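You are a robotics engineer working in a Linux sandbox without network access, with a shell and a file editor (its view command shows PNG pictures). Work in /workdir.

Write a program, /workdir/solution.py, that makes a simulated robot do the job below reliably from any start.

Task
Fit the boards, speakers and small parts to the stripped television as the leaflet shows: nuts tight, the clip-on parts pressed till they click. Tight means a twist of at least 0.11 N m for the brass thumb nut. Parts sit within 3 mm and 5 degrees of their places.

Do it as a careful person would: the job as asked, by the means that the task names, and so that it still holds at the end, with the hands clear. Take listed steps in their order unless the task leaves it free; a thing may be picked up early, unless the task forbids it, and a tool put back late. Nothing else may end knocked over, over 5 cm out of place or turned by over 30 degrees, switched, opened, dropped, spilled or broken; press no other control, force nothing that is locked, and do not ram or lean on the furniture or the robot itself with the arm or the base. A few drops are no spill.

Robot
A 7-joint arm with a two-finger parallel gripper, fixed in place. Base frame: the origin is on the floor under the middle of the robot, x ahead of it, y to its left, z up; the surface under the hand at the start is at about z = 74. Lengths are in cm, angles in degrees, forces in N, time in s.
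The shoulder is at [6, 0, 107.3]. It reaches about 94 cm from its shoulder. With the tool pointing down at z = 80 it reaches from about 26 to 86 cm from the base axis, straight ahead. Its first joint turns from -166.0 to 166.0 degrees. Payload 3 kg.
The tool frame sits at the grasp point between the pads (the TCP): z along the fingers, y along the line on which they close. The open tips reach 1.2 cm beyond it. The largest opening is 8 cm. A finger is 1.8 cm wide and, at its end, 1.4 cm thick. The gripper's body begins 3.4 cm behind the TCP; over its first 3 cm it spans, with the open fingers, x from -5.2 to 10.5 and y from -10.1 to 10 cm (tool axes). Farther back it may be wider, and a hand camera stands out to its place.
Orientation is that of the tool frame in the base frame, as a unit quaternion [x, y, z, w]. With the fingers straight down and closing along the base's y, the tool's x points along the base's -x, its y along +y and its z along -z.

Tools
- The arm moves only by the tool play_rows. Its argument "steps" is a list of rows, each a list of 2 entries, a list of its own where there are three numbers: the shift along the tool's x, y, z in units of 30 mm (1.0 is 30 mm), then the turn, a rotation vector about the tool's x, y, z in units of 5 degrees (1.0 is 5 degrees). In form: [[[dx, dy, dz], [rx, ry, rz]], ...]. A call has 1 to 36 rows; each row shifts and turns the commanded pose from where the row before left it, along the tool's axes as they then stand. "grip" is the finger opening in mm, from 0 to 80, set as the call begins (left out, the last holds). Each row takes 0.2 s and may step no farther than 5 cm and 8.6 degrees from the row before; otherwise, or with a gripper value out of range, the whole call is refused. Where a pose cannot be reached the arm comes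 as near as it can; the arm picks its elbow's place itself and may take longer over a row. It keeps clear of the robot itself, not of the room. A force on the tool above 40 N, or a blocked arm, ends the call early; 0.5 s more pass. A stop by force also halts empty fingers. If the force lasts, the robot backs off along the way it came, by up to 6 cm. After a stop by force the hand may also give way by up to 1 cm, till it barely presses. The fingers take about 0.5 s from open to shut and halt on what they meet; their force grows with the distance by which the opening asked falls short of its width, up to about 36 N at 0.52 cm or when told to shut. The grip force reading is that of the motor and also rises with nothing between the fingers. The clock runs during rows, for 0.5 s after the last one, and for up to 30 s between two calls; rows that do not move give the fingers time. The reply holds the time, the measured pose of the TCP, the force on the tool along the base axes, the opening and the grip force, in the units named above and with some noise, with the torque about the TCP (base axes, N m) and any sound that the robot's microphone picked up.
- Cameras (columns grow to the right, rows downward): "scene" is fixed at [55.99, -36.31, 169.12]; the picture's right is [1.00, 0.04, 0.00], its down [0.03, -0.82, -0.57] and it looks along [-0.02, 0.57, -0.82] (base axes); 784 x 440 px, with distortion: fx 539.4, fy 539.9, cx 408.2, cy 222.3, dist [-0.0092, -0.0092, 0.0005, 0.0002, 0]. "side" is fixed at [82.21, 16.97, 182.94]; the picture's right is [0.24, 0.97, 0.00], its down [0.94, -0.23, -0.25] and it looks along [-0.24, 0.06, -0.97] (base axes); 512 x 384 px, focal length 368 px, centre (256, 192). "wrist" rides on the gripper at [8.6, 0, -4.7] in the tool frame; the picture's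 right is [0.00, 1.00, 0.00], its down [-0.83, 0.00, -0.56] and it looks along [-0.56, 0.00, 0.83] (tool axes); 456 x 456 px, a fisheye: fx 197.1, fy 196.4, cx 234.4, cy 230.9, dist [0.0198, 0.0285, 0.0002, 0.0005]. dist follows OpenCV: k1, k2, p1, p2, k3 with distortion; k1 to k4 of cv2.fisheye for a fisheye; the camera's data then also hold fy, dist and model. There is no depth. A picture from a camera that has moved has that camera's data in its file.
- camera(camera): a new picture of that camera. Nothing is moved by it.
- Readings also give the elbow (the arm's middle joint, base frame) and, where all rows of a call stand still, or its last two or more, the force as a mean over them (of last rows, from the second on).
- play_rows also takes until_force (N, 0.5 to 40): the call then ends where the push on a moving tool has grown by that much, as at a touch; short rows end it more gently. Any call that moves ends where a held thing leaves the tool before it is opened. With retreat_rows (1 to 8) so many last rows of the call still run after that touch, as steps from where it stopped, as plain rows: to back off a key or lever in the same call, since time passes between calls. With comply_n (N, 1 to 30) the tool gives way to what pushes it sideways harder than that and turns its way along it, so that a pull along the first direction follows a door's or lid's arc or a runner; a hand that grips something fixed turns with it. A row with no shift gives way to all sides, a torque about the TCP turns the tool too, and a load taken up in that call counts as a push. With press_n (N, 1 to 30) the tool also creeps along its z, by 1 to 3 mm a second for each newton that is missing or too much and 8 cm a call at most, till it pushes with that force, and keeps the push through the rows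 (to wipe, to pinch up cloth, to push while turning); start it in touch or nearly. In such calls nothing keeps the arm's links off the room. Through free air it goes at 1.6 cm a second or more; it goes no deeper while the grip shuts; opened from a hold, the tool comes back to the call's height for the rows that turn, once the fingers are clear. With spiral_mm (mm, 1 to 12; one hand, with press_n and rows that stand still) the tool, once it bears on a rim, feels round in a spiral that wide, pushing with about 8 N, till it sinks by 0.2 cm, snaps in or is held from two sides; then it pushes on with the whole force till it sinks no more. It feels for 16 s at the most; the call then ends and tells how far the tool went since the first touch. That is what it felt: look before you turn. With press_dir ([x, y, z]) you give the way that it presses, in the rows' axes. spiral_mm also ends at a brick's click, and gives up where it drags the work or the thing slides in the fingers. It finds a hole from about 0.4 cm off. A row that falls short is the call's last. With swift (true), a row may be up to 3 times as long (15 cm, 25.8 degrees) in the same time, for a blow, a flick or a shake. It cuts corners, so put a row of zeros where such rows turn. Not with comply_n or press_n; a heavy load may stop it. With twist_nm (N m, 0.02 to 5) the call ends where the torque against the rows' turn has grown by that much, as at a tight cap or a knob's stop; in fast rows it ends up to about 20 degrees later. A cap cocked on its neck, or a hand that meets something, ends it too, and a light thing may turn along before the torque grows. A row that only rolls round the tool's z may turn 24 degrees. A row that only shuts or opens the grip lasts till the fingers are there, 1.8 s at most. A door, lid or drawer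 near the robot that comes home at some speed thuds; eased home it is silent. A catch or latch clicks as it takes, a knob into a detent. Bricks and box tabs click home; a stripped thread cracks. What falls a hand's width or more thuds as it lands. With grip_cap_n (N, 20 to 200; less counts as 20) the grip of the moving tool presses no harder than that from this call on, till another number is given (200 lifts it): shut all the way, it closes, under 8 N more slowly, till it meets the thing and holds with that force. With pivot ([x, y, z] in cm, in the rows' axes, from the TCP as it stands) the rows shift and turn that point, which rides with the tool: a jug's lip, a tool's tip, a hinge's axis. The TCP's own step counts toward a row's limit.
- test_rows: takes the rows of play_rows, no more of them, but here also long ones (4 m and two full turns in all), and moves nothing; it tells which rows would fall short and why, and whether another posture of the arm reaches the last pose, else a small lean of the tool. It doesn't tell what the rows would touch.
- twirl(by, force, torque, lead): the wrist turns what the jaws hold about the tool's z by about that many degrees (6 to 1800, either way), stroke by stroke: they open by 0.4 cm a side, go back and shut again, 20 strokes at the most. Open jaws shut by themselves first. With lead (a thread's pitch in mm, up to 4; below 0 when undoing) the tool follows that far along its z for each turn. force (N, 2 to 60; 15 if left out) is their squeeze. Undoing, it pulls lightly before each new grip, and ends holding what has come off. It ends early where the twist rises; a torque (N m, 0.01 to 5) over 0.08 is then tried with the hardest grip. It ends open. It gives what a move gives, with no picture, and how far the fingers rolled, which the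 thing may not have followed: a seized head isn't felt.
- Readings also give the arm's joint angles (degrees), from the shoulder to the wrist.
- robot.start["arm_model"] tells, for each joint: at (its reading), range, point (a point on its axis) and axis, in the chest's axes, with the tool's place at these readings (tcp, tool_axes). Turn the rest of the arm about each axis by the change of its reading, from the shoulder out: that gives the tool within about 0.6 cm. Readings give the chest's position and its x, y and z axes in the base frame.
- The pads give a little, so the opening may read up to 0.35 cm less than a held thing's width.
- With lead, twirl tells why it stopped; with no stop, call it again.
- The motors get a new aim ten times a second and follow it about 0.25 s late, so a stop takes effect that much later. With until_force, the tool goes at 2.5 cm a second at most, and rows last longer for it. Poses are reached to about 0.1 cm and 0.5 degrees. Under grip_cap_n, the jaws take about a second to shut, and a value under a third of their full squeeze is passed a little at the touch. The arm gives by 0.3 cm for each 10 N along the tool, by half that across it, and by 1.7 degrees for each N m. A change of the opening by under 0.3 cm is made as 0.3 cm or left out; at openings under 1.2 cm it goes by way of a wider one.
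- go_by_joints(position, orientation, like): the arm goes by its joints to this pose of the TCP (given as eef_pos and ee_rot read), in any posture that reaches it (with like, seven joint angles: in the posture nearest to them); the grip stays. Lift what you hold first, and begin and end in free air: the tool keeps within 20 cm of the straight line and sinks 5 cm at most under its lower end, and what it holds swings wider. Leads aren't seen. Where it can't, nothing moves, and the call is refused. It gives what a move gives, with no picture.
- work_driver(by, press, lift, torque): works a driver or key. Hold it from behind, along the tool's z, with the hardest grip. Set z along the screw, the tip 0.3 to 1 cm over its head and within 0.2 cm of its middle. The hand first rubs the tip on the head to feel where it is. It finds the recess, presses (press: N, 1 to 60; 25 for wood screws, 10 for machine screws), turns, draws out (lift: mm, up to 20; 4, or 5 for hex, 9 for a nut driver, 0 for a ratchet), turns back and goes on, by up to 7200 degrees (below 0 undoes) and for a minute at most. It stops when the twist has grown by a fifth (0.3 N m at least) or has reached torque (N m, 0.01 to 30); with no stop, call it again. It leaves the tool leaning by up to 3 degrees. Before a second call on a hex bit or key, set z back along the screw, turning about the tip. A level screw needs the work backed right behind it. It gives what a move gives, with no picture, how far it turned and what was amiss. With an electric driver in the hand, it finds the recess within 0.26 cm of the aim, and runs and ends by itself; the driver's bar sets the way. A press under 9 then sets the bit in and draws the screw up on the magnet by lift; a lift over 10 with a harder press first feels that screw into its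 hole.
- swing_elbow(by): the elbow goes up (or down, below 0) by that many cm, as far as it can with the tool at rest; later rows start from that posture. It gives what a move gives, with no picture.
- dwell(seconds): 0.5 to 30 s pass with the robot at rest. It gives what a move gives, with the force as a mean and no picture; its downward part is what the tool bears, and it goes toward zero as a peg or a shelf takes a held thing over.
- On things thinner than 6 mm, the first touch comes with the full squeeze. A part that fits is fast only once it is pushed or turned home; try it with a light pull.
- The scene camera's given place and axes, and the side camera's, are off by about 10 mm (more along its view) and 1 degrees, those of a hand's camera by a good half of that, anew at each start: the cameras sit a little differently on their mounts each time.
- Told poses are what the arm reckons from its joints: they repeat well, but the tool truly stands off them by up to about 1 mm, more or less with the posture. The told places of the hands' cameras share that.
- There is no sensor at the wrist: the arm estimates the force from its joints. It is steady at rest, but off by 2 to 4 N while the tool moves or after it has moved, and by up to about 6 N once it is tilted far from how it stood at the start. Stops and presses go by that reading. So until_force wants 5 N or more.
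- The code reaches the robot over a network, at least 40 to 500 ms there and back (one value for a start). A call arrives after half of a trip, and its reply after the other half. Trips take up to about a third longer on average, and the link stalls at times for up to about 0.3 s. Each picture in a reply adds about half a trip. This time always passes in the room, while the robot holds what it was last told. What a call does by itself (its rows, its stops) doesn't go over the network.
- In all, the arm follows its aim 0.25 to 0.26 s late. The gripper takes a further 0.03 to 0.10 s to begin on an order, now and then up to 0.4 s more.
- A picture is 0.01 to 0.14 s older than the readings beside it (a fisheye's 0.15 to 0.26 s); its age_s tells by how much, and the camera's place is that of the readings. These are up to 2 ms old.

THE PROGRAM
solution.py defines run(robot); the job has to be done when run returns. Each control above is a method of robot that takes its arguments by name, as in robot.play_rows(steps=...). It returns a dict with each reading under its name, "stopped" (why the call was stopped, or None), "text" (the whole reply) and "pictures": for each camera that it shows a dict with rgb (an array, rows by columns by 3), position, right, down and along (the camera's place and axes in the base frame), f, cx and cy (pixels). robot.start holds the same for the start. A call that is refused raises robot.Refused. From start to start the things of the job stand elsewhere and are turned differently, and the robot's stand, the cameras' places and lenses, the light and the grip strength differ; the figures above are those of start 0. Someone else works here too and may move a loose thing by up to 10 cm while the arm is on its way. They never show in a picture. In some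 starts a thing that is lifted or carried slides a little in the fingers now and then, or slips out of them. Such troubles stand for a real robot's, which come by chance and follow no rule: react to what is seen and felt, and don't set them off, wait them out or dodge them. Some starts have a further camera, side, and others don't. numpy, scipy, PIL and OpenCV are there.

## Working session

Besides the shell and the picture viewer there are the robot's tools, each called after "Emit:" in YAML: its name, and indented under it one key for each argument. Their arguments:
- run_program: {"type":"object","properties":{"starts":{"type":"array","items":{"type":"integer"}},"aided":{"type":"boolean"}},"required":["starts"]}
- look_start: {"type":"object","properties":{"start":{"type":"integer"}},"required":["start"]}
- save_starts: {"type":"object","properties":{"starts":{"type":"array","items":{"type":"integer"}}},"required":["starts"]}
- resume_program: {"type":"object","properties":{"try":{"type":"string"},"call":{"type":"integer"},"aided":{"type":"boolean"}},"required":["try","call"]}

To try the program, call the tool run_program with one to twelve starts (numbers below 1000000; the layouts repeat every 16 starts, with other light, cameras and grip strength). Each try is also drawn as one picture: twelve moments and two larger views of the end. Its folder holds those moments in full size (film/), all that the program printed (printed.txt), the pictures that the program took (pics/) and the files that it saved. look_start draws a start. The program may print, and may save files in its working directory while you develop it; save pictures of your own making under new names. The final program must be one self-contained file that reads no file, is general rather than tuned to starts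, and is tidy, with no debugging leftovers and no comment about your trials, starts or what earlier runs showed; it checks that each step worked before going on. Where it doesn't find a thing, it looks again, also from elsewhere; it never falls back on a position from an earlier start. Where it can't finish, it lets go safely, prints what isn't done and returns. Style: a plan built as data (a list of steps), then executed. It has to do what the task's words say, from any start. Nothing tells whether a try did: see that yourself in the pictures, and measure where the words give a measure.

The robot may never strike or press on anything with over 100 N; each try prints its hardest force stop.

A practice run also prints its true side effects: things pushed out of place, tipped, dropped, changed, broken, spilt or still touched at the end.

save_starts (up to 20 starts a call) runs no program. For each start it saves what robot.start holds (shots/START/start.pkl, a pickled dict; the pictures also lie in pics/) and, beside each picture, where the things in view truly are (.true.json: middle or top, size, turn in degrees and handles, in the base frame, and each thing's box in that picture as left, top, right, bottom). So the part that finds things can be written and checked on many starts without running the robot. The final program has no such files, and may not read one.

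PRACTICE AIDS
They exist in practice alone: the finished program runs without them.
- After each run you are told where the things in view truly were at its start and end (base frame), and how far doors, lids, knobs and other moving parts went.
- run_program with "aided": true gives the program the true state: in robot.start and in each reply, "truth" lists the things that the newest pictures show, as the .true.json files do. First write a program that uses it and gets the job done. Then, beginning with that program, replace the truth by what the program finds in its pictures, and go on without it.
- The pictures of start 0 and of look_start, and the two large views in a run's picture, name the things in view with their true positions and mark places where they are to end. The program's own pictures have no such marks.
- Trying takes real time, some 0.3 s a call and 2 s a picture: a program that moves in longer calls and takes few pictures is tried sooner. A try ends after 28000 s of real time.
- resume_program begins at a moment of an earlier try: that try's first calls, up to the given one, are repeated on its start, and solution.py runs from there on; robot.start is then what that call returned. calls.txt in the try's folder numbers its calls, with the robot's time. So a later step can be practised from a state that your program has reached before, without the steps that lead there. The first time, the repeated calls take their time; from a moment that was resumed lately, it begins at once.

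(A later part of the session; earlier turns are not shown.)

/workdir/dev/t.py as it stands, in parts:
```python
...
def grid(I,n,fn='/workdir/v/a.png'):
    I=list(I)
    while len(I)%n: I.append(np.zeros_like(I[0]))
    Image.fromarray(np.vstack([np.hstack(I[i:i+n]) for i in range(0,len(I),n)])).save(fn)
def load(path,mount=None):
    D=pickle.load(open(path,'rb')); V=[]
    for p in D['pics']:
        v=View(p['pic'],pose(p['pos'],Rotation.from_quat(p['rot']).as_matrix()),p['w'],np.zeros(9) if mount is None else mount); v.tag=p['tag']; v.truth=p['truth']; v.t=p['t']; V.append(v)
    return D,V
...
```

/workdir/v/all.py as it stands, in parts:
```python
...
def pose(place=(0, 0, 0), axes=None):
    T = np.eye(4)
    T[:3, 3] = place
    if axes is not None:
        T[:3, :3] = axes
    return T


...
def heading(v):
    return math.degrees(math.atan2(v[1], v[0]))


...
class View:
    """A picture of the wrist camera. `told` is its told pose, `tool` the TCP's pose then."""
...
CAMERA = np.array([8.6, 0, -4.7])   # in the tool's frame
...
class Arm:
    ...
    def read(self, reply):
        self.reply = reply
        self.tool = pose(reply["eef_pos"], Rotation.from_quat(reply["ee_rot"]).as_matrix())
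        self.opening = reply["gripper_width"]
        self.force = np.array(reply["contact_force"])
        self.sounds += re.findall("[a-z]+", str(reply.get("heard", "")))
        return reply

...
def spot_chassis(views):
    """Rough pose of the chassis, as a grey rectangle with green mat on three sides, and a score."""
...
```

Emit:
run_program:
  starts: [12,15,18,19,22,26,28,31,16,25,29,30]
  aided: true

```text
start 12: the program ran to its end; ended at 2042 s after 697 calls; force stops 0; side effects: none; picture: runs/024_start12/film.png
truly, at the start (base frame, cm): nylon spacer middle [28.0, 26.2, 74.6], turned 40.0 degrees; nylon spacer middle [35.3, 26.8, 75.4], turned 90.0 degrees; nylon spacer middle [32.6, 25.0, 75.4], turned 46.0 degrees; nylon spacer middle [45.8, 8.2, 74.6], turned -97.0 degrees; green main board middle [80.8, 17.2, 76.8], turned 101.0 degrees; blue timing board middle [20.6, 60.2, 76.3], turned -45.0 degrees; brass thumb nut middle [29.3, 34.8, 75.5], turned -62.0 degrees; brass thumb nut middle [34.8, 18.3, 74.7], turned 98.0 degrees; brass thumb nut middle [38.2, 20.8, 75.5], turned 112.0 degrees; brass thumb nut middle [52.5, 8.6, 75.5], turned -45.0 degrees; black heat sink middle [54.5, 3.7, 75.6], turned 16.0 degrees; brown supply board middle [32.7, 66.3, 77.1], turned 174.0 degrees; tin shield middle [27.7, 52.5, 75.8], turned -45.0 degrees; small speaker middle [22.0, 48.1, 76.0], turned -45.0 degrees; small speaker middle [79.2, -7.1, 75.2], turned -162.0 degrees; white mains inlet middle [14.9, 53.2, 75.7], turned 9.0 degrees
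truly, at the end (base frame, cm): nylon spacer middle [52.1, 29.4, 77.0], turned 39.0 degrees; nylon spacer middle [57.8, 35.0, 77.0], turned 92.0 degrees; green main board middle [59.2, 28.0, 78.6], turned -45.0 degrees; blue timing board middle [20.7, 60.2, 76.3], turned -45.0 degrees; brass thumb nut middle [57.8, 35.0, 78.4], turned 48.0 degrees; brass thumb nut middle [52.1, 29.3, 78.4], turned -152.0 degrees; brass thumb nut middle [60.6, 20.8, 78.4], turned 69.0 degrees; brass thumb nut middle [66.2, 26.5, 78.4], turned -87.0 degrees; black heat sink middle [59.2, 29.1, 78.7], turned -45.0 degrees; brown supply board middle [32.7, 66.3, 77.1], turned 174.0 degrees; tin shield middle [27.7, 52.5, 75.8], turned -45.0 degrees; small speaker middle [22.0, 48.1, 76.0], turned -45.0 degrees; small speaker middle [79.2, -7.1, 75.2], turned -162.0 degrees; white mains inlet middle [12.6, 52.0, 75.9], turned 92.0 degrees; red key block middle [7.3, 53.8, 75.7], turned -103.0 degrees; yellow cable saddle middle [20.8, 70.1, 74.6], turned 176.0 degrees
Stopped: the arm did not get where it was sent (out of reach). Not fitted: mains inlet, supply board, timing board, tin shield, speaker, speaker, cable saddle, cable saddle, key block.
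The hand could not be taken clear: the arm did not get where it was sent (out of reach).

start 15: the program ran to its end; ended at 2114 s after 811 calls; force stops 0; side effects: none; picture: runs/024_start15/film.png
truly, at the start (base frame, cm): nylon spacer middle [21.4, 28.8, 75.4], turned 5.0 degrees; nylon spacer middle [35.3, 20.3, 75.4], turned 8.0 degrees; nylon spacer middle [30.0, 16.5, 74.6], turned -42.0 degrees; nylon spacer middle [37.9, 8.8, 74.6], turned -44.0 degrees; green main board middle [80.1, 18.9, 76.1], turned -113.0 degrees; blue timing board middle [17.1, 56.7, 76.3], turned -45.0 degrees; brass thumb nut middle [49.1, 2.9, 75.5], turned -21.0 degrees; brass thumb nut middle [17.1, 29.1, 74.7], turned 102.0 degrees; brass thumb nut middle [23.7, 22.3, 74.7], turned 169.0 degrees; brass thumb nut middle [47.7, 6.3, 75.5], turned 18.0 degrees; black heat sink middle [73.1, -10.0, 75.3], turned 86.0 degrees; brown supply board middle [22.5, 67.8, 76.1], turned 131.0 degrees; tin shield middle [30.3, 53.5, 75.8], turned -46.0 degrees; small speaker middle [18.4, 44.6, 76.0], turned -45.0 degrees; small speaker middle [58.7, 0.1, 76.0], turned -135.0 degrees; white mains inlet middle [7.6, 53.0, 75.7], turned 75.0 degrees
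truly, at the end (base frame, cm): green main board middle [55.7, 24.6, 78.6], turned -45.0 degrees; blue timing board middle [49.9, 35.7, 77.3], turned -45.0 degrees; brass thumb nut middle [62.7, 23.1, 78.4], turned -61.0 degrees; brass thumb nut middle [48.6, 26.0, 78.4], turned 79.0 degrees; brass thumb nut middle [57.1, 17.4, 78.4], turned -108.0 degrees; brass thumb nut middle [54.3, 31.6, 78.4], turned 41.0 degrees; black heat sink middle [55.7, 25.7, 78.7], turned 135.0 degrees; brown supply board middle [40.2, 41.3, 78.7], turned -45.0 degrees; tin shield middle [49.9, 35.7, 77.4], turned -45.0 degrees; small speaker middle [31.9, 31.9, 77.6], turned -45.0 degrees; small speaker middle [48.8, 14.9, 77.6], turned -45.0 degrees; white mains inlet middle [31.8, 38.8, 77.5], turned 135.0 degrees; red key block middle [40.1, 23.2, 77.4], turned 135.0 degrees; yellow cable saddle middle [38.6, 31.5, 77.4], turned -45.0 degrees; yellow cable saddle middle [44.5, 28.2, 77.4], turned -45.0 degrees; black socket plate middle [61.7, 18.4, 78.1], turned -45.0 degrees
All parts are fitted.

start 18: the program ran to its end; ended at 2388 s after 893 calls; force stops 0; side effects: none; picture: runs/024_start18/film.png
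truly, at the start (base frame, cm): nylon spacer middle [29.2, 35.6, 75.4], turned 41.0 degrees; nylon spacer middle [22.8, 37.9, 74.6], turned -48.0 degrees; nylon spacer middle [36.1, 25.7, 74.6], turned 28.0 degrees; nylon spacer middle [32.5, 27.7, 74.6], turned 9.0 degrees; green main board middle [85.5, 16.3, 76.2], turned -129.0 degrees; blue timing board middle [20.6, 67.3, 76.3], turned -45.0 degrees; brass thumb nut middle [39.8, 30.3, 75.5], turned 71.0 degrees; brass thumb nut middle [47.9, 22.7, 75.5], turned 122.0 degrees; brass thumb nut middle [34.6, 30.5, 75.5], turned -180.0 degrees; brass thumb nut middle [38.2, 23.2, 74.7], turned 73.0 degrees; black heat sink middle [75.2, 28.1, 75.6], turned -35.0 degrees; brown supply board middle [33.3, 72.9, 77.1], turned -138.0 degrees; tin shield middle [27.7, 59.5, 75.8], turned -45.0 degrees; small speaker middle [22.0, 55.2, 76.0], turned -45.0 degrees; small speaker middle [55.3, 4.4, 75.3], turned 148.0 degrees; white mains inlet middle [18.5, 61.5, 75.7], turned 47.0 degrees
truly, at the end (base frame, cm): nylon spacer middle [60.7, 28.1, 77.0], turned -49.0 degrees; nylon spacer middle [52.3, 36.6, 77.0], turned 20.0 degrees; green main board middle [59.3, 35.2, 78.6], turned -45.0 degrees; blue timing board middle [53.5, 46.4, 77.3], turned -45.0 degrees; brass thumb nut middle [57.9, 42.2, 78.4], turned 94.0 degrees; brass thumb nut middle [66.4, 33.7, 78.4], turned -136.0 degrees; brass thumb nut middle [60.7, 28.1, 78.4], turned 145.0 degrees; brass thumb nut middle [52.2, 36.6, 78.4], turned -177.0 degrees; black heat sink middle [59.3, 36.3, 78.7], turned -45.0 degrees; brown supply board middle [43.8, 51.9, 78.7], turned -45.0 degrees; tin shield middle [53.5, 46.3, 77.4], turned -45.0 degrees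; small speaker middle [35.5, 42.5, 77.6], turned -45.0 degrees; small speaker middle [52.4, 25.5, 77.6], turned -45.0 degrees; white mains inlet middle [35.4, 49.4, 77.5], turned -45.0 degrees; red key block middle [43.7, 33.8, 77.4], turned 135.0 degrees; yellow cable saddle middle [42.2, 42.1, 77.4], turned -45.0 degrees
All parts are fitted.

start 19: the program ran to its end; ended at 2163 s after 856 calls; force stops 0; side effects: none; picture: runs/024_start19/film.png
truly, at the start (base frame, cm): nylon spacer middle [38.1, 31.3, 75.4], turned -107.0 degrees; nylon spacer middle [38.5, 22.6, 74.6], turned 29.0 degrees; nylon spacer middle [34.9, 34.6, 75.4], turned 76.0 degrees; nylon spacer middle [29.9, 32.2, 74.6], turned -143.0 degrees; green main board middle [87.8, 17.6, 76.4], turned 161.0 degrees; blue timing board middle [20.6, 67.3, 76.3], turned -45.0 degrees; brass thumb nut middle [24.9, 42.1, 75.5], turned -151.0 degrees; brass thumb nut middle [41.2, 19.4, 74.7], turned -126.0 degrees; brass thumb nut middle [46.1, 19.0, 75.5], turned -27.0 degrees; brass thumb nut middle [53.8, 16.3, 75.5], turned 0.0 degrees; black heat sink middle [57.0, 8.1, 75.6], turned -122.0 degrees; brown supply board middle [37.2, 68.7, 76.8], turned -62.0 degrees; tin shield middle [28.6, 60.5, 75.8], turned -81.0 degrees; small speaker middle [22.0, 55.2, 76.0], turned -45.0 degrees; small speaker middle [65.4, 12.4, 76.0], turned -45.0 degrees; white mains inlet middle [16.0, 61.4, 75.7], turned -45.0 degrees
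truly, at the end (base frame, cm): green main board middle [59.2, 35.1, 78.6], turned -45.0 degrees; blue timing board middle [53.4, 46.3, 77.3], turned -45.0 degrees; brass thumb nut middle [60.5, 28.0, 78.4], turned -94.0 degrees; brass thumb nut middle [57.8, 42.2, 78.4], turned -10.0 degrees; brass thumb nut middle [66.2, 33.6, 78.4], turned 75.0 degrees; brass thumb nut middle [52.1, 36.5, 78.4], turned -161.0 degrees; black heat sink middle [59.2, 36.2, 78.7], turned -45.0 degrees; brown supply board middle [43.7, 51.9, 78.7], turned -46.0 degrees; tin shield middle [53.5, 46.3, 77.4], turned -45.0 degrees; small speaker middle [35.4, 42.6, 77.6], turned -45.0 degrees; small speaker middle [52.2, 25.4, 77.6], turned -45.0 degrees; white mains inlet middle [35.3, 49.5, 77.5], turned 134.0 degrees; red key block middle [43.6, 33.8, 77.4], turned -46.0 degrees; yellow cable saddle middle [42.1, 42.1, 77.4], turned -45.0 degrees; yellow cable saddle middle [47.9, 38.8, 77.4], turned -45.0 degrees; black socket plate middle [65.2, 28.9, 78.1], turned -46.0 degrees
All parts are fitted.

start 22: the program ran to its end; ended at 3105 s after 1214 calls; force stops 0; side effects: none; picture: runs/024_start22/film.png
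truly, at the start (base frame, cm): nylon spacer middle [45.6, 30.2, 75.4], turned 137.0 degrees; nylon spacer middle [31.3, 46.5, 75.4], turned 160.0 degrees; nylon spacer middle [42.2, 26.1, 74.6], turned -17.0 degrees; nylon spacer middle [32.9, 42.9, 75.4], turned -148.0 degrees; green main board middle [85.1, 34.9, 76.2], turned 19.0 degrees; blue timing board middle [20.6, 74.4, 76.3], turned -45.0 degrees; brass thumb nut middle [47.7, 26.1, 75.5], turned 126.0 degrees; brass thumb nut middle [37.1, 31.6, 74.7], turned 130.0 degrees; brass thumb nut middle [33.4, 35.6, 74.7], turned 15.0 degrees; brass thumb nut middle [51.0, 20.4, 75.5], turned 91.0 degrees; black heat sink middle [73.6, 18.2, 75.6], turned 1.0 degrees; brown supply board middle [31.3, 77.9, 77.1], turned -45.0 degrees; tin shield middle [27.0, 69.3, 75.8], turned 141.0 degrees; small speaker middle [22.0, 62.3, 76.0], turned -45.0 degrees; small speaker middle [63.2, 10.6, 76.0], turned -33.0 degrees; white mains inlet middle [15.7, 72.1, 75.7], turned -49.0 degrees
truly, at the end (base frame, cm): nylon spacer middle [52.4, 43.7, 77.0], turned 137.0 degrees; nylon spacer middle [66.5, 40.8, 77.0], turned 159.0 degrees; green main board middle [59.5, 42.3, 78.6], turned -45.0 degrees; blue timing board middle [20.6, 74.4, 76.3], turned -45.0 degrees; brass thumb nut middle [58.0, 49.3, 78.4], turned 158.0 degrees; brass thumb nut middle [52.3, 43.6, 78.4], turned -127.0 degrees; brass thumb nut middle [60.8, 35.2, 78.4], turned 126.0 degrees; brass thumb nut middle [66.5, 40.8, 78.4], turned 61.0 degrees; black heat sink middle [65.6, 24.6, 75.6], turned -140.0 degrees; brown supply board middle [31.3, 77.9, 77.1], turned -45.0 degrees; tin shield middle [27.0, 69.3, 75.8], turned 141.0 degrees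; small speaker middle [22.0, 62.3, 76.0], turned -45.0 degrees; small speaker middle [60.3, 19.3, 76.0], turned -19.0 degrees; white mains inlet middle [15.7, 72.1, 75.7], turned -49.0 degrees; red key block middle [14.8, 54.8, 75.6], turned -121.0 degrees; yellow cable saddle middle [11.1, 58.4, 75.1], turned 30.0 degrees
Stopped: the fingers did not shut on the socket plate as meant. Not fitted: socket plate, heat sink, mains inlet, supply board, timing board, tin shield, speaker, speaker, cable saddle, cable saddle, key block.

start 26: the program ran to its end; ended at 2438 s after 955 calls; force stops 0; side effects: none; picture: runs/024_start26/film.png
truly, at the start (base frame, cm): nylon spacer middle [44.6, 12.8, 75.4], turned 39.0 degrees; nylon spacer middle [31.0, 23.1, 75.4], turned 147.0 degrees; nylon spacer middle [32.3, 17.2, 75.4], turned -62.0 degrees; nylon spacer middle [13.4, 32.7, 74.6], turned 36.0 degrees; green main board middle [76.0, 7.8, 76.3], turned -40.0 degrees; blue timing board middle [13.6, 60.2, 76.3], turned -45.0 degrees; brass thumb nut middle [24.8, 19.5, 74.7], turned -119.0 degrees; brass thumb nut middle [18.4, 27.8, 74.7], turned -154.0 degrees; brass thumb nut middle [39.0, 8.5, 74.7], turned -69.0 degrees; brass thumb nut middle [43.1, 7.2, 75.5], turned 99.0 degrees; black heat sink middle [47.7, 0.8, 75.5], turned 41.0 degrees; brown supply board middle [25.2, 66.4, 77.1], turned -112.0 degrees; tin shield middle [19.6, 53.0, 75.8], turned -126.0 degrees; small speaker middle [14.9, 48.1, 76.0], turned -45.0 degrees; small speaker middle [60.0, -1.4, 76.0], turned 75.0 degrees; white mains inlet middle [4.7, 56.3, 75.7], turned 44.0 degrees
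truly, at the end (base frame, cm): green main board middle [52.2, 28.1, 78.6], turned -45.0 degrees; blue timing board middle [46.5, 39.3, 77.3], turned -46.0 degrees; brass thumb nut middle [53.6, 21.0, 78.4], turned 125.0 degrees; brass thumb nut middle [45.1, 29.5, 78.4], turned 2.0 degrees; brass thumb nut middle [59.3, 26.7, 78.4], turned -102.0 degrees; brass thumb nut middle [50.8, 35.2, 78.4], turned -55.0 degrees; black heat sink middle [52.2, 29.2, 78.7], turned 135.0 degrees; brown supply board middle [36.7, 44.8, 78.7], turned -45.0 degrees; tin shield middle [46.4, 39.3, 77.4], turned -45.0 degrees; small speaker middle [28.4, 35.4, 77.6], turned -45.0 degrees; small speaker middle [45.3, 18.4, 77.6], turned -45.0 degrees; white mains inlet middle [28.3, 42.4, 77.5], turned 134.0 degrees; red key block middle [36.7, 26.7, 77.4], turned 135.0 degrees; yellow cable saddle middle [41.0, 31.7, 77.4], turned 134.0 degrees; yellow cable saddle middle [35.1, 35.1, 77.4], turned -44.0 degrees; black socket plate middle [58.3, 22.0, 78.1], turned -45.0 degrees
All parts are fitted.

start 28: the program ran to its end; ended at 2281 s after 818 calls; force stops 0; side effects: none; picture: runs/024_start28/film.png
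truly, at the start (base frame, cm): nylon spacer middle [28.0, 26.2, 74.6], turned 40.0 degrees; nylon spacer middle [35.3, 26.8, 75.4], turned 90.0 degrees; nylon spacer middle [32.6, 25.0, 75.4], turned 46.0 degrees; nylon spacer middle [45.8, 8.2, 74.6], turned -97.0 degrees; green main board middle [80.8, 17.2, 76.8], turned 101.0 degrees; blue timing board middle [20.6, 60.2, 76.3], turned -45.0 degrees; brass thumb nut middle [29.3, 34.8, 75.5], turned -62.0 degrees; brass thumb nut middle [34.8, 18.3, 74.7], turned 98.0 degrees; brass thumb nut middle [38.2, 20.8, 75.5], turned 112.0 degrees; brass thumb nut middle [52.5, 8.6, 75.5], turned -45.0 degrees; black heat sink middle [54.5, 3.7, 75.6], turned 16.0 degrees; brown supply board middle [32.7, 66.3, 77.1], turned 174.0 degrees; tin shield middle [27.7, 52.5, 75.8], turned -45.0 degrees; small speaker middle [22.0, 48.1, 76.0], turned -45.0 degrees; small speaker middle [79.2, -7.1, 75.2], turned -162.0 degrees; white mains inlet middle [14.9, 53.2, 75.7], turned 9.0 degrees
truly, at the end (base frame, cm): nylon spacer middle [52.1, 29.4, 77.0], turned 39.0 degrees; nylon spacer middle [60.5, 20.9, 77.0], turned -98.0 degrees; green main board middle [59.1, 28.0, 78.6], turned -45.0 degrees; blue timing board middle [20.7, 60.2, 76.3], turned -45.0 degrees; brass thumb nut middle [60.5, 20.8, 78.4], turned 35.0 degrees; brass thumb nut middle [66.2, 26.5, 78.4], turned -170.0 degrees; brass thumb nut middle [52.1, 29.4, 78.4], turned -92.0 degrees; brass thumb nut middle [57.8, 35.0, 78.4], turned 58.0 degrees; black heat sink middle [59.1, 29.1, 78.7], turned -45.0 degrees; brown supply board middle [32.7, 66.3, 77.1], turned 174.0 degrees; tin shield middle [27.7, 52.5, 75.8], turned -45.0 degrees; small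 speaker middle [22.0, 48.1, 76.0], turned -45.0 degrees; small speaker middle [79.2, -7.1, 75.2], turned -162.0 degrees; white mains inlet middle [15.1, 53.0, 75.7], turned 8.0 degrees; red key block middle [7.3, 53.8, 75.7], turned -103.0 degrees; yellow cable saddle middle [20.8, 70.1, 74.6], turned 176.0 degrees
Stopped: the arm did not get where it was sent (out of reach). Not fitted: mains inlet, supply board, timing board, tin shield, speaker, speaker, cable saddle, cable saddle, key block.

start 31: the program ran to its end; ended at 2444 s after 906 calls; force stops 0; side effects: none; picture: runs/024_start31/film.png
truly, at the start (base frame, cm): nylon spacer middle [21.4, 28.8, 75.4], turned 5.0 degrees; nylon spacer middle [35.3, 20.3, 75.4], turned 8.0 degrees; nylon spacer middle [30.0, 16.5, 74.6], turned -42.0 degrees; nylon spacer middle [37.9, 8.8, 74.6], turned -44.0 degrees; green main board middle [80.1, 18.9, 76.1], turned -113.0 degrees; blue timing board middle [17.1, 56.7, 76.3], turned -45.0 degrees; brass thumb nut middle [49.1, 2.9, 75.5], turned -21.0 degrees; brass thumb nut middle [17.1, 29.1, 74.7], turned 102.0 degrees; brass thumb nut middle [23.7, 22.3, 74.7], turned 169.0 degrees; brass thumb nut middle [47.7, 6.3, 75.5], turned 18.0 degrees; black heat sink middle [73.1, -10.0, 75.3], turned 86.0 degrees; brown supply board middle [22.5, 67.8, 76.1], turned 131.0 degrees; tin shield middle [30.3, 53.5, 75.8], turned -46.0 degrees; small speaker middle [18.4, 44.6, 76.0], turned -45.0 degrees; small speaker middle [58.7, 0.1, 76.0], turned -135.0 degrees; white mains inlet middle [7.6, 53.0, 75.7], turned 75.0 degrees
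truly, at the end (base frame, cm): green main board middle [55.4, 23.9, 78.6], turned -46.0 degrees; brass thumb nut middle [48.4, 25.5, 78.4], turned 177.0 degrees; brass thumb nut middle [54.2, 31.0, 78.4], turned 81.0 degrees; brass thumb nut middle [56.7, 16.9, 78.4], turned -123.0 degrees; brass thumb nut middle [62.5, 22.4, 78.4], turned 32.0 degrees; black heat sink middle [55.4, 25.1, 78.7], turned 134.0 degrees; brown supply board middle [40.2, 40.9, 78.7], turned -46.0 degrees; tin shield middle [49.9, 35.2, 77.4], turned -46.0 degrees; small speaker middle [31.7, 31.7, 77.6], turned -46.0 degrees; small speaker middle [48.4, 14.4, 77.6], turned -46.0 degrees; white mains inlet middle [31.8, 38.6, 77.5], turned 134.0 degrees; red key block middle [39.9, 22.8, 77.4], turned 134.0 degrees; yellow cable saddle middle [38.5, 31.2, 77.4], turned -46.0 degrees; yellow cable saddle middle [44.3, 27.8, 77.4], turned 135.0 degrees; black socket plate middle [61.4, 17.7, 78.1], turned -46.0 degrees; stripped television middle [47.5, 30.2, 76.6], turned -46.0 degrees
All parts are fitted.

start 16: the program ran to its end; ended at 2510 s after 943 calls; force stops 0; side effects: none; picture: runs/024_start16/film.png
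truly, at the start (base frame, cm): nylon spacer middle [36.7, 24.8, 74.6], turned 81.0 degrees; nylon spacer middle [33.1, 31.8, 75.4], turned -127.0 degrees; nylon spacer middle [41.6, 22.8, 75.4], turned -68.0 degrees; nylon spacer middle [32.1, 34.9, 75.4], turned 172.0 degrees; green main board middle [85.7, 17.1, 76.8], turned -87.0 degrees; blue timing board middle [27.7, 60.2, 76.3], turned -45.0 degrees; brass thumb nut middle [37.1, 33.1, 75.5], turned -71.0 degrees; brass thumb nut middle [46.8, 22.2, 75.5], turned 22.0 degrees; brass thumb nut middle [51.2, 10.2, 74.7], turned 68.0 degrees; brass thumb nut middle [51.6, 18.5, 75.5], turned 4.0 degrees; black heat sink middle [84.3, -5.6, 75.3], turned 11.0 degrees; brown supply board middle [37.5, 67.2, 77.1], turned -32.0 degrees; tin shield middle [37.5, 51.0, 75.8], turned 32.0 degrees; small speaker middle [29.1, 48.1, 76.0], turned -45.0 degrees; small speaker middle [59.5, -0.8, 75.3], turned 144.0 degrees; white mains inlet middle [23.3, 57.8, 75.7], turned 179.0 degrees
truly, at the end (base frame, cm): green main board middle [66.0, 27.9, 78.6], turned -45.0 degrees; blue timing board middle [60.2, 39.1, 77.3], turned -45.0 degrees; brass thumb nut middle [73.0, 26.5, 78.4], turned 119.0 degrees; brass thumb nut middle [64.5, 35.0, 78.4], turned -5.0 degrees; brass thumb nut middle [58.8, 29.4, 78.4], turned -92.0 degrees; brass thumb nut middle [67.3, 20.8, 78.4], turned -42.0 degrees; black heat sink middle [66.0, 29.1, 78.7], turned 135.0 degrees; brown supply board middle [50.4, 44.7, 78.7], turned -45.0 degrees; tin shield middle [60.2, 39.1, 77.4], turned -45.0 degrees; small speaker middle [42.1, 35.3, 77.6], turned -45.0 degrees; small speaker middle [59.0, 18.3, 77.6], turned -45.0 degrees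; white mains inlet middle [42.0, 42.3, 77.5], turned -45.0 degrees; red key block middle [50.3, 26.6, 77.4], turned 135.0 degrees; yellow cable saddle middle [48.8, 34.9, 77.4], turned -45.0 degrees; yellow cable saddle middle [54.7, 31.6, 77.4], turned -45.0 degrees; black socket plate middle [72.0, 21.8, 78.1], turned -45.0 degrees
All parts are fitted.

start 25: the program ran to its end; ended at 2545 s after 887 calls; force stops 1, the hardest at 40 N; side effects: none; picture: runs/024_start25/film.png
truly, at the start (base frame, cm): nylon spacer middle [29.5, 32.2, 75.4], turned 21.0 degrees; nylon spacer middle [39.0, 18.1, 75.4], turned 128.0 degrees; nylon spacer middle [40.7, 21.0, 75.4], turned 111.0 degrees; nylon spacer middle [31.4, 25.5, 75.4], turned -117.0 degrees; green main board middle [82.2, 21.4, 76.4], turned -1.0 degrees; blue timing board middle [17.1, 63.8, 76.3], turned -45.0 degrees; brass thumb nut middle [36.7, 26.1, 75.5], turned 30.0 degrees; brass thumb nut middle [41.4, 15.2, 75.5], turned 68.0 degrees; brass thumb nut middle [25.5, 31.0, 75.5], turned 110.0 degrees; brass thumb nut middle [51.3, 12.0, 75.5], turned -73.0 degrees; black heat sink middle [69.9, 11.9, 75.6], turned -82.0 degrees; brown supply board middle [24.0, 71.2, 76.8], turned 136.0 degrees; tin shield middle [24.2, 56.0, 75.8], turned -45.0 degrees; small speaker middle [18.4, 51.7, 76.0], turned -45.0 degrees; small speaker middle [81.1, 5.9, 76.0], turned 133.0 degrees; white mains inlet middle [28.8, 60.3, 75.7], turned 142.0 degrees
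truly, at the end (base frame, cm): green main board middle [55.7, 31.5, 78.6], turned -45.0 degrees; blue timing board middle [49.9, 42.6, 77.3], turned -45.0 degrees; brass thumb nut middle [54.3, 38.5, 78.4], turned 3.0 degrees; brass thumb nut middle [62.7, 30.0, 78.4], turned 35.0 degrees; brass thumb nut middle [48.6, 32.9, 78.4], turned 94.0 degrees; brass thumb nut middle [57.1, 24.4, 78.4], turned -100.0 degrees; black heat sink middle [55.7, 32.6, 78.7], turned -45.0 degrees; brown supply board middle [40.1, 48.1, 78.7], turned -45.0 degrees; tin shield middle [49.9, 42.6, 77.4], turned -45.0 degrees; small speaker middle [31.8, 38.7, 77.6], turned -45.0 degrees; small speaker middle [48.8, 21.7, 77.6], turned -45.0 degrees; white mains inlet middle [31.7, 45.7, 77.5], turned -45.0 degrees; red key block middle [40.1, 30.0, 77.4], turned 135.0 degrees; yellow cable saddle middle [38.6, 38.4, 77.4], turned 136.0 degrees; yellow cable saddle middle [44.4, 35.1, 77.4], turned -45.0 degrees; black socket plate middle [61.7, 25.4, 78.1], turned -45.0 degrees
All parts are fitted.

start 29: the program ran to its end; ended at 3006 s after 1059 calls; force stops 0; side effects: none; picture: runs/024_start29/film.png
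truly, at the start (base frame, cm): nylon spacer middle [38.7, 24.0, 75.4], turned 164.0 degrees; nylon spacer middle [42.4, 12.8, 74.6], turned -25.0 degrees; nylon spacer middle [31.2, 25.5, 75.4], turned -62.0 degrees; nylon spacer middle [40.8, 17.6, 75.4], turned -128.0 degrees; green main board middle [87.4, 5.1, 76.3], turned 8.0 degrees; blue timing board middle [24.2, 56.7, 76.3], turned -45.0 degrees; brass thumb nut middle [48.1, 5.9, 74.7], turned -13.0 degrees; brass thumb nut middle [51.0, 5.7, 75.5], turned -127.0 degrees; brass thumb nut middle [44.2, 16.2, 75.5], turned -32.0 degrees; brass thumb nut middle [56.0, 5.1, 75.5], turned -45.0 degrees; black heat sink middle [71.1, 10.8, 75.6], turned 144.0 degrees; brown supply board middle [34.8, 60.2, 77.1], turned -45.0 degrees; tin shield middle [31.3, 48.9, 75.8], turned -45.0 degrees; small speaker middle [26.9, 41.0, 76.0], turned -3.0 degrees; small speaker middle [66.0, -8.3, 76.0], turned 38.0 degrees; white mains inlet middle [20.6, 53.7, 75.7], turned -103.0 degrees
truly, at the end (base frame, cm): green main board middle [62.7, 24.4, 78.6], turned -45.0 degrees; blue timing board middle [57.0, 35.6, 77.3], turned -45.0 degrees; brass thumb nut middle [64.1, 17.3, 78.4], turned -60.0 degrees; brass thumb nut middle [55.6, 25.8, 78.4], turned -164.0 degrees; brass thumb nut middle [61.3, 31.4, 78.4], turned -66.0 degrees; brass thumb nut middle [69.7, 22.9, 78.4], turned -92.0 degrees; black heat sink middle [62.7, 25.5, 78.7], turned 135.0 degrees; brown supply board middle [47.2, 41.1, 78.7], turned -45.0 degrees; tin shield middle [57.0, 35.6, 77.4], turned -45.0 degrees; small speaker middle [38.9, 31.8, 77.6], turned -45.0 degrees; small speaker middle [55.8, 14.7, 77.6], turned -45.0 degrees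; white mains inlet middle [38.8, 38.7, 77.5], turned -45.0 degrees; red key block middle [46.2, 55.7, 75.7], turned -119.0 degrees; yellow cable saddle middle [45.6, 31.4, 77.4], turned -44.0 degrees; yellow cable saddle middle [81.1, 25.2, 74.9], turned -28.0 degrees; black socket plate middle [68.7, 18.3, 78.1], turned -45.0 degrees
Stopped: there is no way to take the cable saddle. Not fitted: cable saddle, key block.

start 30: the program crashed; ended at 26 s after 10 calls; force stops 0; side effects: none; picture: runs/024_start30/film.png
truly, at the start (base frame, cm): nylon spacer middle [26.4, 41.9, 74.6], turned 50.0 degrees; nylon spacer middle [31.0, 44.1, 75.4], turned 0.0 degrees; nylon spacer middle [41.6, 28.9, 75.4], turned -99.0 degrees; nylon spacer middle [34.5, 33.6, 74.6], turned 129.0 degrees; green main board middle [88.2, 16.7, 76.0], turned -125.0 degrees; blue timing board middle [24.2, 70.9, 76.3], turned -45.0 degrees; brass thumb nut middle [26.7, 39.4, 74.7], turned 22.0 degrees; brass thumb nut middle [48.4, 22.5, 75.5], turned 147.0 degrees; brass thumb nut middle [43.6, 25.5, 74.7], turned 149.0 degrees; brass thumb nut middle [51.4, 24.4, 75.5], turned 36.0 degrees; black heat sink middle [62.7, 17.9, 75.6], turned 114.0 degrees; brown supply board middle [34.8, 74.4, 77.1], turned -45.0 degrees; tin shield middle [31.3, 63.1, 75.8], turned -45.0 degrees; small speaker middle [25.5, 58.8, 76.0], turned -45.0 degrees; small speaker middle [69.6, 13.6, 76.0], turned 64.0 degrees; white mains inlet middle [28.6, 80.1, 75.7], turned 55.0 degrees
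truly, at the end (base frame, cm): nylon spacer middle [26.4, 41.9, 74.6], turned 50.0 degrees; nylon spacer middle [31.0, 44.1, 75.4], turned 0.0 degrees; nylon spacer middle [41.6, 28.9, 75.4], turned -99.0 degrees; nylon spacer middle [34.5, 33.6, 74.6], turned 129.0 degrees; green main board middle [88.2, 16.7, 76.0], turned -125.0 degrees; blue timing board middle [24.2, 70.9, 76.3], turned -45.0 degrees; brass thumb nut middle [26.7, 39.4, 74.7], turned 22.0 degrees; brass thumb nut middle [48.4, 22.5, 75.5], turned 147.0 degrees; brass thumb nut middle [43.6, 25.5, 74.7], turned 149.0 degrees; brass thumb nut middle [51.4, 24.4, 75.5], turned 36.0 degrees; black heat sink middle [62.7, 17.9, 75.6], turned 114.0 degrees; brown supply board middle [34.8, 74.4, 77.1], turned -45.0 degrees; tin shield middle [31.3, 63.1, 75.8], turned -45.0 degrees; small speaker middle [25.5, 58.8, 76.0], turned -45.0 degrees; small speaker middle [69.6, 13.6, 76.0], turned 64.0 degrees; white mains inlet middle [28.6, 80.1, 75.7], turned 55.0 degrees
Stopped: the arm did not get where it was sent (out of reach). Not fitted: nylon spacer, nylon spacer, nylon spacer, nylon spacer, main board, thumb nut, thumb nut, thumb nut, thumb nut, socket plate, heat sink, mains inlet, supply board, timing board, tin shield, speaker, speaker, cable saddle, cable saddle, key block.
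Traceback (most recent call last):
  File "solution.py", line 2109, in run
    robot.save()  #dev
    ~~~~~~~~~~^^
  File "solution.py", line 2134, in save
    pickle.dump(dict(pics=s.pics,replies=s.replies,TV=W.frame,mount=S.arm.mount,leaf=W.fixed[2][1],parts=[(q.kind.name,q.T,q.fitted) for q in W.parts]),open('log.pkl','wb'))
                                                                                     ~~~~~~~^^^
IndexError: list index out of range
```

```bash
cd /workdir/dev; python lg.py 024_start12 11 11 | cut -c1-200 | head -50; python lg.py 024_start28 11 11 | cut -c1-200 | head -50; cat ../runs/024_start30/dev.txt; cat ../runs/024_start30/calls.txt | cut -c1-250
```

```text
# 024_start12
502 1584 == 11 mains inlet 2631
508 1598 identify mains inlet 1.39/0.66/0.14 t92/90 e[.1 0 .1]
510 1607 pick axX o4.0 G[0 1. 1.7] sl57 tilt35 c2.12 share .41 moved [.03 0 .01]
514 1614 shut 2.74 for 2.76 [-.01 -.02 0 0 -.2 .1] 33.9
515 1616 hold 1.27 .0
518 1624 trouble the arm did not get where it was sent (out of reach) 2.7
521 1633 set down .53 [-.3 -1.5 1.8]
522 1635 open [-.2 -1.2 .8] ['snap']
529 1651 identify mains inlet 1.43/0.66/0.15 t91/90 e[.1 0 .1]
531 1660 pick axX o4.0 G[0 1. 1.7] sl57 tilt34 c2.10 share .45 moved [.05 .03 .03]
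535 1667 shut 2.74 for 2.76 [-.01 -.03 .04 .1 .1 .] 33.9
536 1669 hold 1.3 .0
539 1676 trouble the arm did not get where it was sent (out of reach) 2.74
542 1686 set down .03 [-1.7 -1.1 1.2]
543 1687 open [-1.2 -1.4 .5] ['snap']
550 1703 identify mains inlet 1.33/0.64/0.09 t91/90 e[0 -.1 .1]
552 1712 pick axX o4.0 G[0 -1. 1.7] sl57 tilt34 c2.10 share .44 moved [.05 .02 -.]
556 1719 shut 2.74 for 2.76 [-.06 -.02 -.02 .5 -.1 .1] 34.3
557 1721 hold 1.24 .0
560 1728 trouble the arm did not get where it was sent (out of reach) 2.74
563 1738 set down -.07 [-1.1 -1.5 .9]
564 1740 open [-1.1 -.8 -.5] ['snap']
571 1755 identify mains inlet 1.31/0.62/0.10 t91/90 e[.1 0 .1]
573 1765 pick axX o4.0 G[0 1. 1.8] sl57 tilt34 c2.11 share .42 moved [.05 .01 .02]
577 1772 shut 2.74 for 2.76 [0 .01 .02 0 -.4 -.1] 34.2
578 1774 hold 1.23 .0
581 1781 trouble the arm did not get where it was sent (out of reach) 2.74
584 1791 set down .02 [-.9 -1.1 .5]
585 1792 open [-1. -.7 -.2] ['snap']
592 1808 identify mains inlet 1.28/0.59/0.10 t91/90 e[0 0 .1]
602 1831 identify mains inlet 1.38/0.65/0.06 t89/90 e[0 0 .1]
604 1841 pick axX o4.0 G[0 1. 1.7] sl57 tilt32 c2.01 share .45 moved [.06 .01 -.01]
608 1848 shut 2.74 for 2.76 [.03 .01 .03 -.1 -.2 .1] 34.2
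609 1850 hold 1.35 .0
612 1858 trouble the arm did not get where it was sent (out of reach) 2.74
615 1867 set down .01 [.3 -2.2 .6]
616 1869 open [.4 -2. .5] ['snap']
623 1884 identify mains inlet 1.34/0.61/0.13 t91/90 e[0 -.1 .1]
633 1907 identify mains inlet 1.26/0.53/0.01 t90/90 e[0 -.1 .1]
635 1913 identify mains inlet 1.25/0.57/0.03 t90/90 e[0 -.1 .1]
637 1922 identify mains inlet 1.30/0.60/0.04 t90/90 e[0 -.1 .1]
657 1965 identify mains inlet 1.23/0.61/0.02 t90/90 e[0 -.1 .1]
659 1972 identify mains inlet 1.24/0.56/0.05 t91/90 e[0 -.1 .1]
665 1983 identify mains inlet .04/0.39/0.12 t92/90 e[15. 32.8 -.5]
671 1997 identify mains inlet -.19/0.23/0.00 t98/90 e[6.3 7.2 -.2]
673 2004 pick axX o4.0 G[0 -1. 1.7] sl57 tilt34 c2.06 share .45 moved [.05 .02 .]
677 2011 shut 2.74 for 2.76 [-.04 .04 .05 0 .4 .1] 34.1
678 2013 hold 1.35 .0
681 2020 trouble the arm did not get where it was sent (out of reach) 2.74
# 024_start28
504 1547 == 11 mains inlet 2538
510 1561 identify mains inlet 1.44/0.66/0.06 t91/90 e[0 0 .]
512 1571 pick axX o4.0 G[0 1. 1.7] sl57 tilt34 c2.05 share .48 moved [.02 .04 .02]
516 1577 shut 2.74 for 2.76 [.04 -.05 .02 -.1 0 -.] 42.0
517 1579 hold 1.3 .0
520 1587 trouble the arm did not get where it was sent (out of reach) 2.74
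523 1597 set down .02 [-3.3 -2.5 3.5]
524 1598 open [-3.4 -2.3 2.9] ['snap']
531 1614 identify mains inlet 1.43/0.68/0.10 t91/90 e[0 0 -.]
533 1623 pick axX o4.0 G[0 1. 1.7] sl57 tilt34 c2.07 share .45 moved [0 .05 -.]
537 1630 shut 2.74 for 2.76 [.07 .08 .03 -.3 .1 -.2] 42.1
538 1631 hold 1.32 .0
541 1638 trouble the arm did not get where it was sent (out of reach) 2.74
544 1648 set down -.01 [-2. -2.7 4.2]
545 1649 open [-1.9 -2.3 3.5] ['snap']
552 1665 identify mains inlet 1.43/0.69/0.09 t91/90 e[0 0 .]
554 1674 pick axX o4.0 G[0 .9 1.7] sl57 tilt34 c2.05 share .50 moved [.01 .03 -.02]
558 1681 shut 2.74 for 2.76 [0 .01 .05 .1 0 -.2] 42.0
559 1683 hold 1.37 .0
562 1690 trouble the arm did not get where it was sent (out of reach) 2.74
565 1699 set down .01 [-1.8 -1.7 5.]
566 1701 open [-1.9 -1.6 4.8] ['snap']
573 1716 identify mains inlet 1.38/0.66/0.09 t91/90 e[0 0 .]
575 1726 pick axX o4.0 G[0 1. 1.7] sl57 tilt34 c2.07 share .53 moved [.01 .08 -.03]
579 1732 shut 2.74 for 2.76 [.03 -.03 -.01 -.4 -.1 -.1] 41.9
580 1734 hold 1.26 .0
583 1741 trouble the arm did not get where it was sent (out of reach) 2.74
586 1751 set down -.03 [-2.4 -4.1 2.4]
587 1752 open [-2.4 -3.7 1.8] ['snap']
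594 1767 identify mains inlet 1.40/0.66/0.08 t91/90 e[0 -.1 -.]
596 1777 pick axX o4.0 G[0 -1. 1.7] sl57 tilt34 c2.06 share .51 moved [0 .07 .05]
600 1784 shut 2.74 for 2.76 [.02 -.04 0 -.2 .3 -.2] 41.8
601 1786 hold 1.25 .0
604 1792 trouble the arm did not get where it was sent (out of reach) 2.74
607 1802 set down .01 [-1.7 -3.4 3.7]
608 1803 open [-.8 -2.1 2.2] ['snap']
615 1819 identify mains inlet 1.42/0.67/0.11 t91/90 e[.1 0 -.]
625 1841 identify mains inlet 1.32/0.64/0.08 t91/90 e[0 0 -.]
645 1882 identify mains inlet 1.33/0.60/0.12 t91/90 e[0 0 -.]
651 1897 identify mains inlet -.25/0.24/0.41 t16/90 e[6. 7.2 -1.3]
657 1913 identify mains inlet -.56/0.11/0.05 t91/90 e[81.2 -59.6 -1.6]
663 1928 identify mains inlet -.06/0.21/0.26 t77/90 e[17. 10.4 -1.3]
665 1933 pick axX o4.0 G[0 -1. 1.7] sl57 tilt34 c2.05 share .46 moved [-.03 .02 .03]
669 1940 shut 2.74 for 2.76 [.04 -.05 .03 .2 0 .] 41.7
670 1942 hold 1.28 .0
673 1949 trouble the arm did not get where it was sent (out of reach) 2.74
676 1959 set down .05 [-.2 -3.4 3.1]
677 1960 open [-.2 -3.2 2.6] ['snap']
684 1976 identify mains inlet 1.43/0.70/0.10 t91/90 e[.1 -.1 -.]
  10    26 FAIL the arm did not get where it was sent (out of reach)
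1 0.1 s camera
2 6.5 s play_rows
3 7.5 s play_rows
4 8.4 s play_rows
5 16.2 s play_rows
6 18.2 s play_rows
7 18.3 s camera
8 24.3 s play_rows
9 25.4 s play_rows
10 26.2 s play_rows
```

```bash
cd /workdir/dev; cat jq.py; python jq.py 024_start12 508-522 | cut -c1-260; ls ../runs/024_start30 ../runs/024_start30/pics
```

```text
"jq.py run from-to [name]: joints per reply"
import pickle,re,sys
D=pickle.load(open(f'/workdir/runs/{sys.argv[1]}/log.pkl','rb')); lo,hi=map(int,sys.argv[2].split('-'))
for n,name,kw,k,t in D['replies']:
    if lo<=n<=hi and (len(sys.argv)<4 or re.search(sys.argv[3],name)):
        g=lambda key:(re.search('^'+key+r'[^:]*: (.*)',t,re.M) or [0,''])[1]
        r=lambda s:[round(x) for x in eval(s)]
        print(n,name[:5],k,r(g('eef_pos')),'q',r(g('joint angles')),'el',round(eval(g('elbow'))[2]),g('stopped')[:110],g('heard'))
509 play_ 17 [15, 51, 79] q [63, 33, 5, 143, -33, -30, 0] el 129  
511 play_ 5 [15, 52, 78] q [63, 36, 5, 142, -33, -30, 0] el 128  
512 play_ 4 [15, 52, 77] q [64, 38, 5, 140, -32, -31, -1] el 127  
513 play_ 3 [15, 53, 77] q [65, 39, 5, 139, -31, -31, -1] el 127  
514 play_ 4 [15, 53, 77] q [65, 39, 5, 139, -31, -31, -1] el 127  
515 play_ 5 [15, 53, 79] q [62, 34, 6, 141, -33, -28, 0] el 129  
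516 play_ 30 [13, 51, 81] q [116, 42, -11, 121, 102, -33, -177] el 126  
517 play_ 10 [13, 51, 81] q [116, 42, -11, 121, 102, -33, -177] el 126  
518 play_ 10 [13, 51, 81] q [116, 42, -11, 121, 102, -33, -177] el 126  
519 play_ 1 [13, 51, 81] q [116, 41, -11, 121, 102, -33, -177] el 126  
520 play_ 23 [15, 53, 78] q [35, 45, 44, 142, 18, -28, -56] el 126  
521 play_ 19 [15, 53, 77] q [36, 46, 43, 141, 17, -28, -56] el 125 the force on the tool changed by as much as was asked; the commanded pose now lies on the row's line, as far a 
522 play_ 4 [15, 53, 77] q [36, 46, 43, 141, 17, -28, -56] el 125  
../runs/024_start30:
calls.txt
dev.txt
film
film.png
pics
printed.txt
solution.py

../runs/024_start30/pics:
000_scene.json
000_scene.png
000_side.json
000_side.png
000_wrist.json
000_wrist.png
001_wrist.json
001_wrist.png
009_wrist.json
009_wrist.png
```

View /workdir/runs/024_start30/film.png

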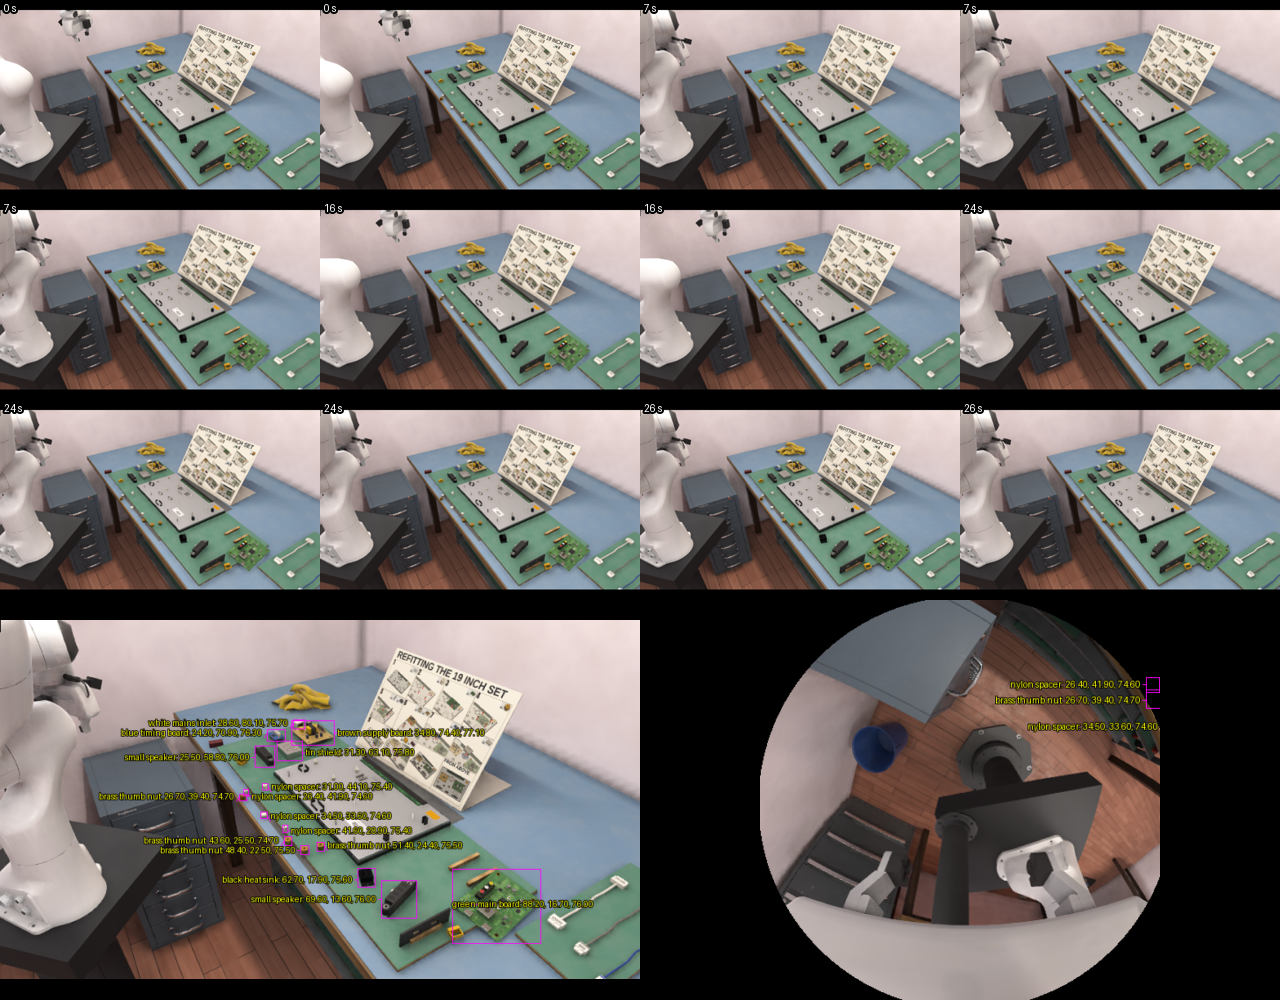

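```bash
cd /workdir/dev; export OMP_NUM_THREADS=1 OPENBLAS_NUM_THREADS=1; cat ../runs/024_start30/pics/001_wrist.json; cat > c_q.py <<'E'
exec(open('/workdir/dev/t.py').read())
import json
def V(f):
    p=json.load(open(f+'.json')); p['rgb']=np.array(Image.open(f+'.png').convert('RGB'))
    ax=np.array([p[k] for k in ('right','down','along')]).T
    C=np.array([[0,1,0],[-.83,0,-.56],[-.56,0,.83]]).T; u,_,vt=np.linalg.svd(ax@C.T); R=u@vt
    return View(p,pose(np.array(p['position'])-R@CAMERA,R),8,np.zeros(9))
I=[]
for d in sorted(glob.glob('/workdir/runs/024_*')):
    v=V(d+'/pics/001_wrist'); s,T=spot_chassis([v]); print(d[-8:],round(s,2),T[:3,3],round(heading(T[:3,0])),v.tool[:3,3])
    if d.endswith(('30','16')): I.append(v.rgb)
I.append(V('/workdir/runs/024_start30/pics/009_wrist').rgb)
grid(I,3)
E
python c_q.py; ls ../shots
```

```text
{"position": [-4.02, 50.58, 106.53], "right": [-0.0007, 1.0, 0.0013], "down": [0.8265, -0.0002, 0.563], "along": [0.563, 0.0015, -0.8265], "f": 197.1, "cx": 234.4, "cy": 230.9, "fy": 196.4, "dist": [0.0198, 0.0285, 0.0002, 0.0005], "model": "fisheye", "age_s": 0.187}_start12 1.43 [52.  33.  76.8] -45 [ 47.739  13.524 102.874]
_start15 1.64 [47.  31.  76.8] -48 [ 33.552  44.31  100.463]
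_start16 1.46 [59.  34.  76.8] -45 [ 30.996  38.018 109.199]
_start18 1.28 [50.  42.  76.8] -45 [28.682 40.188 98.82 ]
_start19 1.22 [51.  40.  76.8] -45 [ 44.609   6.206 102.656]
_start22 1.41 [51.  48.  76.8] -45 [ 29.838  38.117 101.763]
_start25 1.32 [47.  38.  76.8] -45 [48.801 23.115 99.88 ]
_start26 1.58 [44.  34.  76.8] -45 [41.525 26.026 99.298]
_start28 0.97 [50.  34.  76.8] -45 [ 14.164  36.284 102.876]
_start29 1.29 [54.  30.  76.8] -48 [ 44.621 -11.366 107.389]
_start30 0.74 [ 7.  33.  76.8] -141 [  4.601  50.592 101.868]
_start31 1.48 [47.  31.  76.8] -45 [ 21.713  42.314 106.109]
0
1
10
11
12
13
14
15
2
3
4
5
6
7
8
9
```

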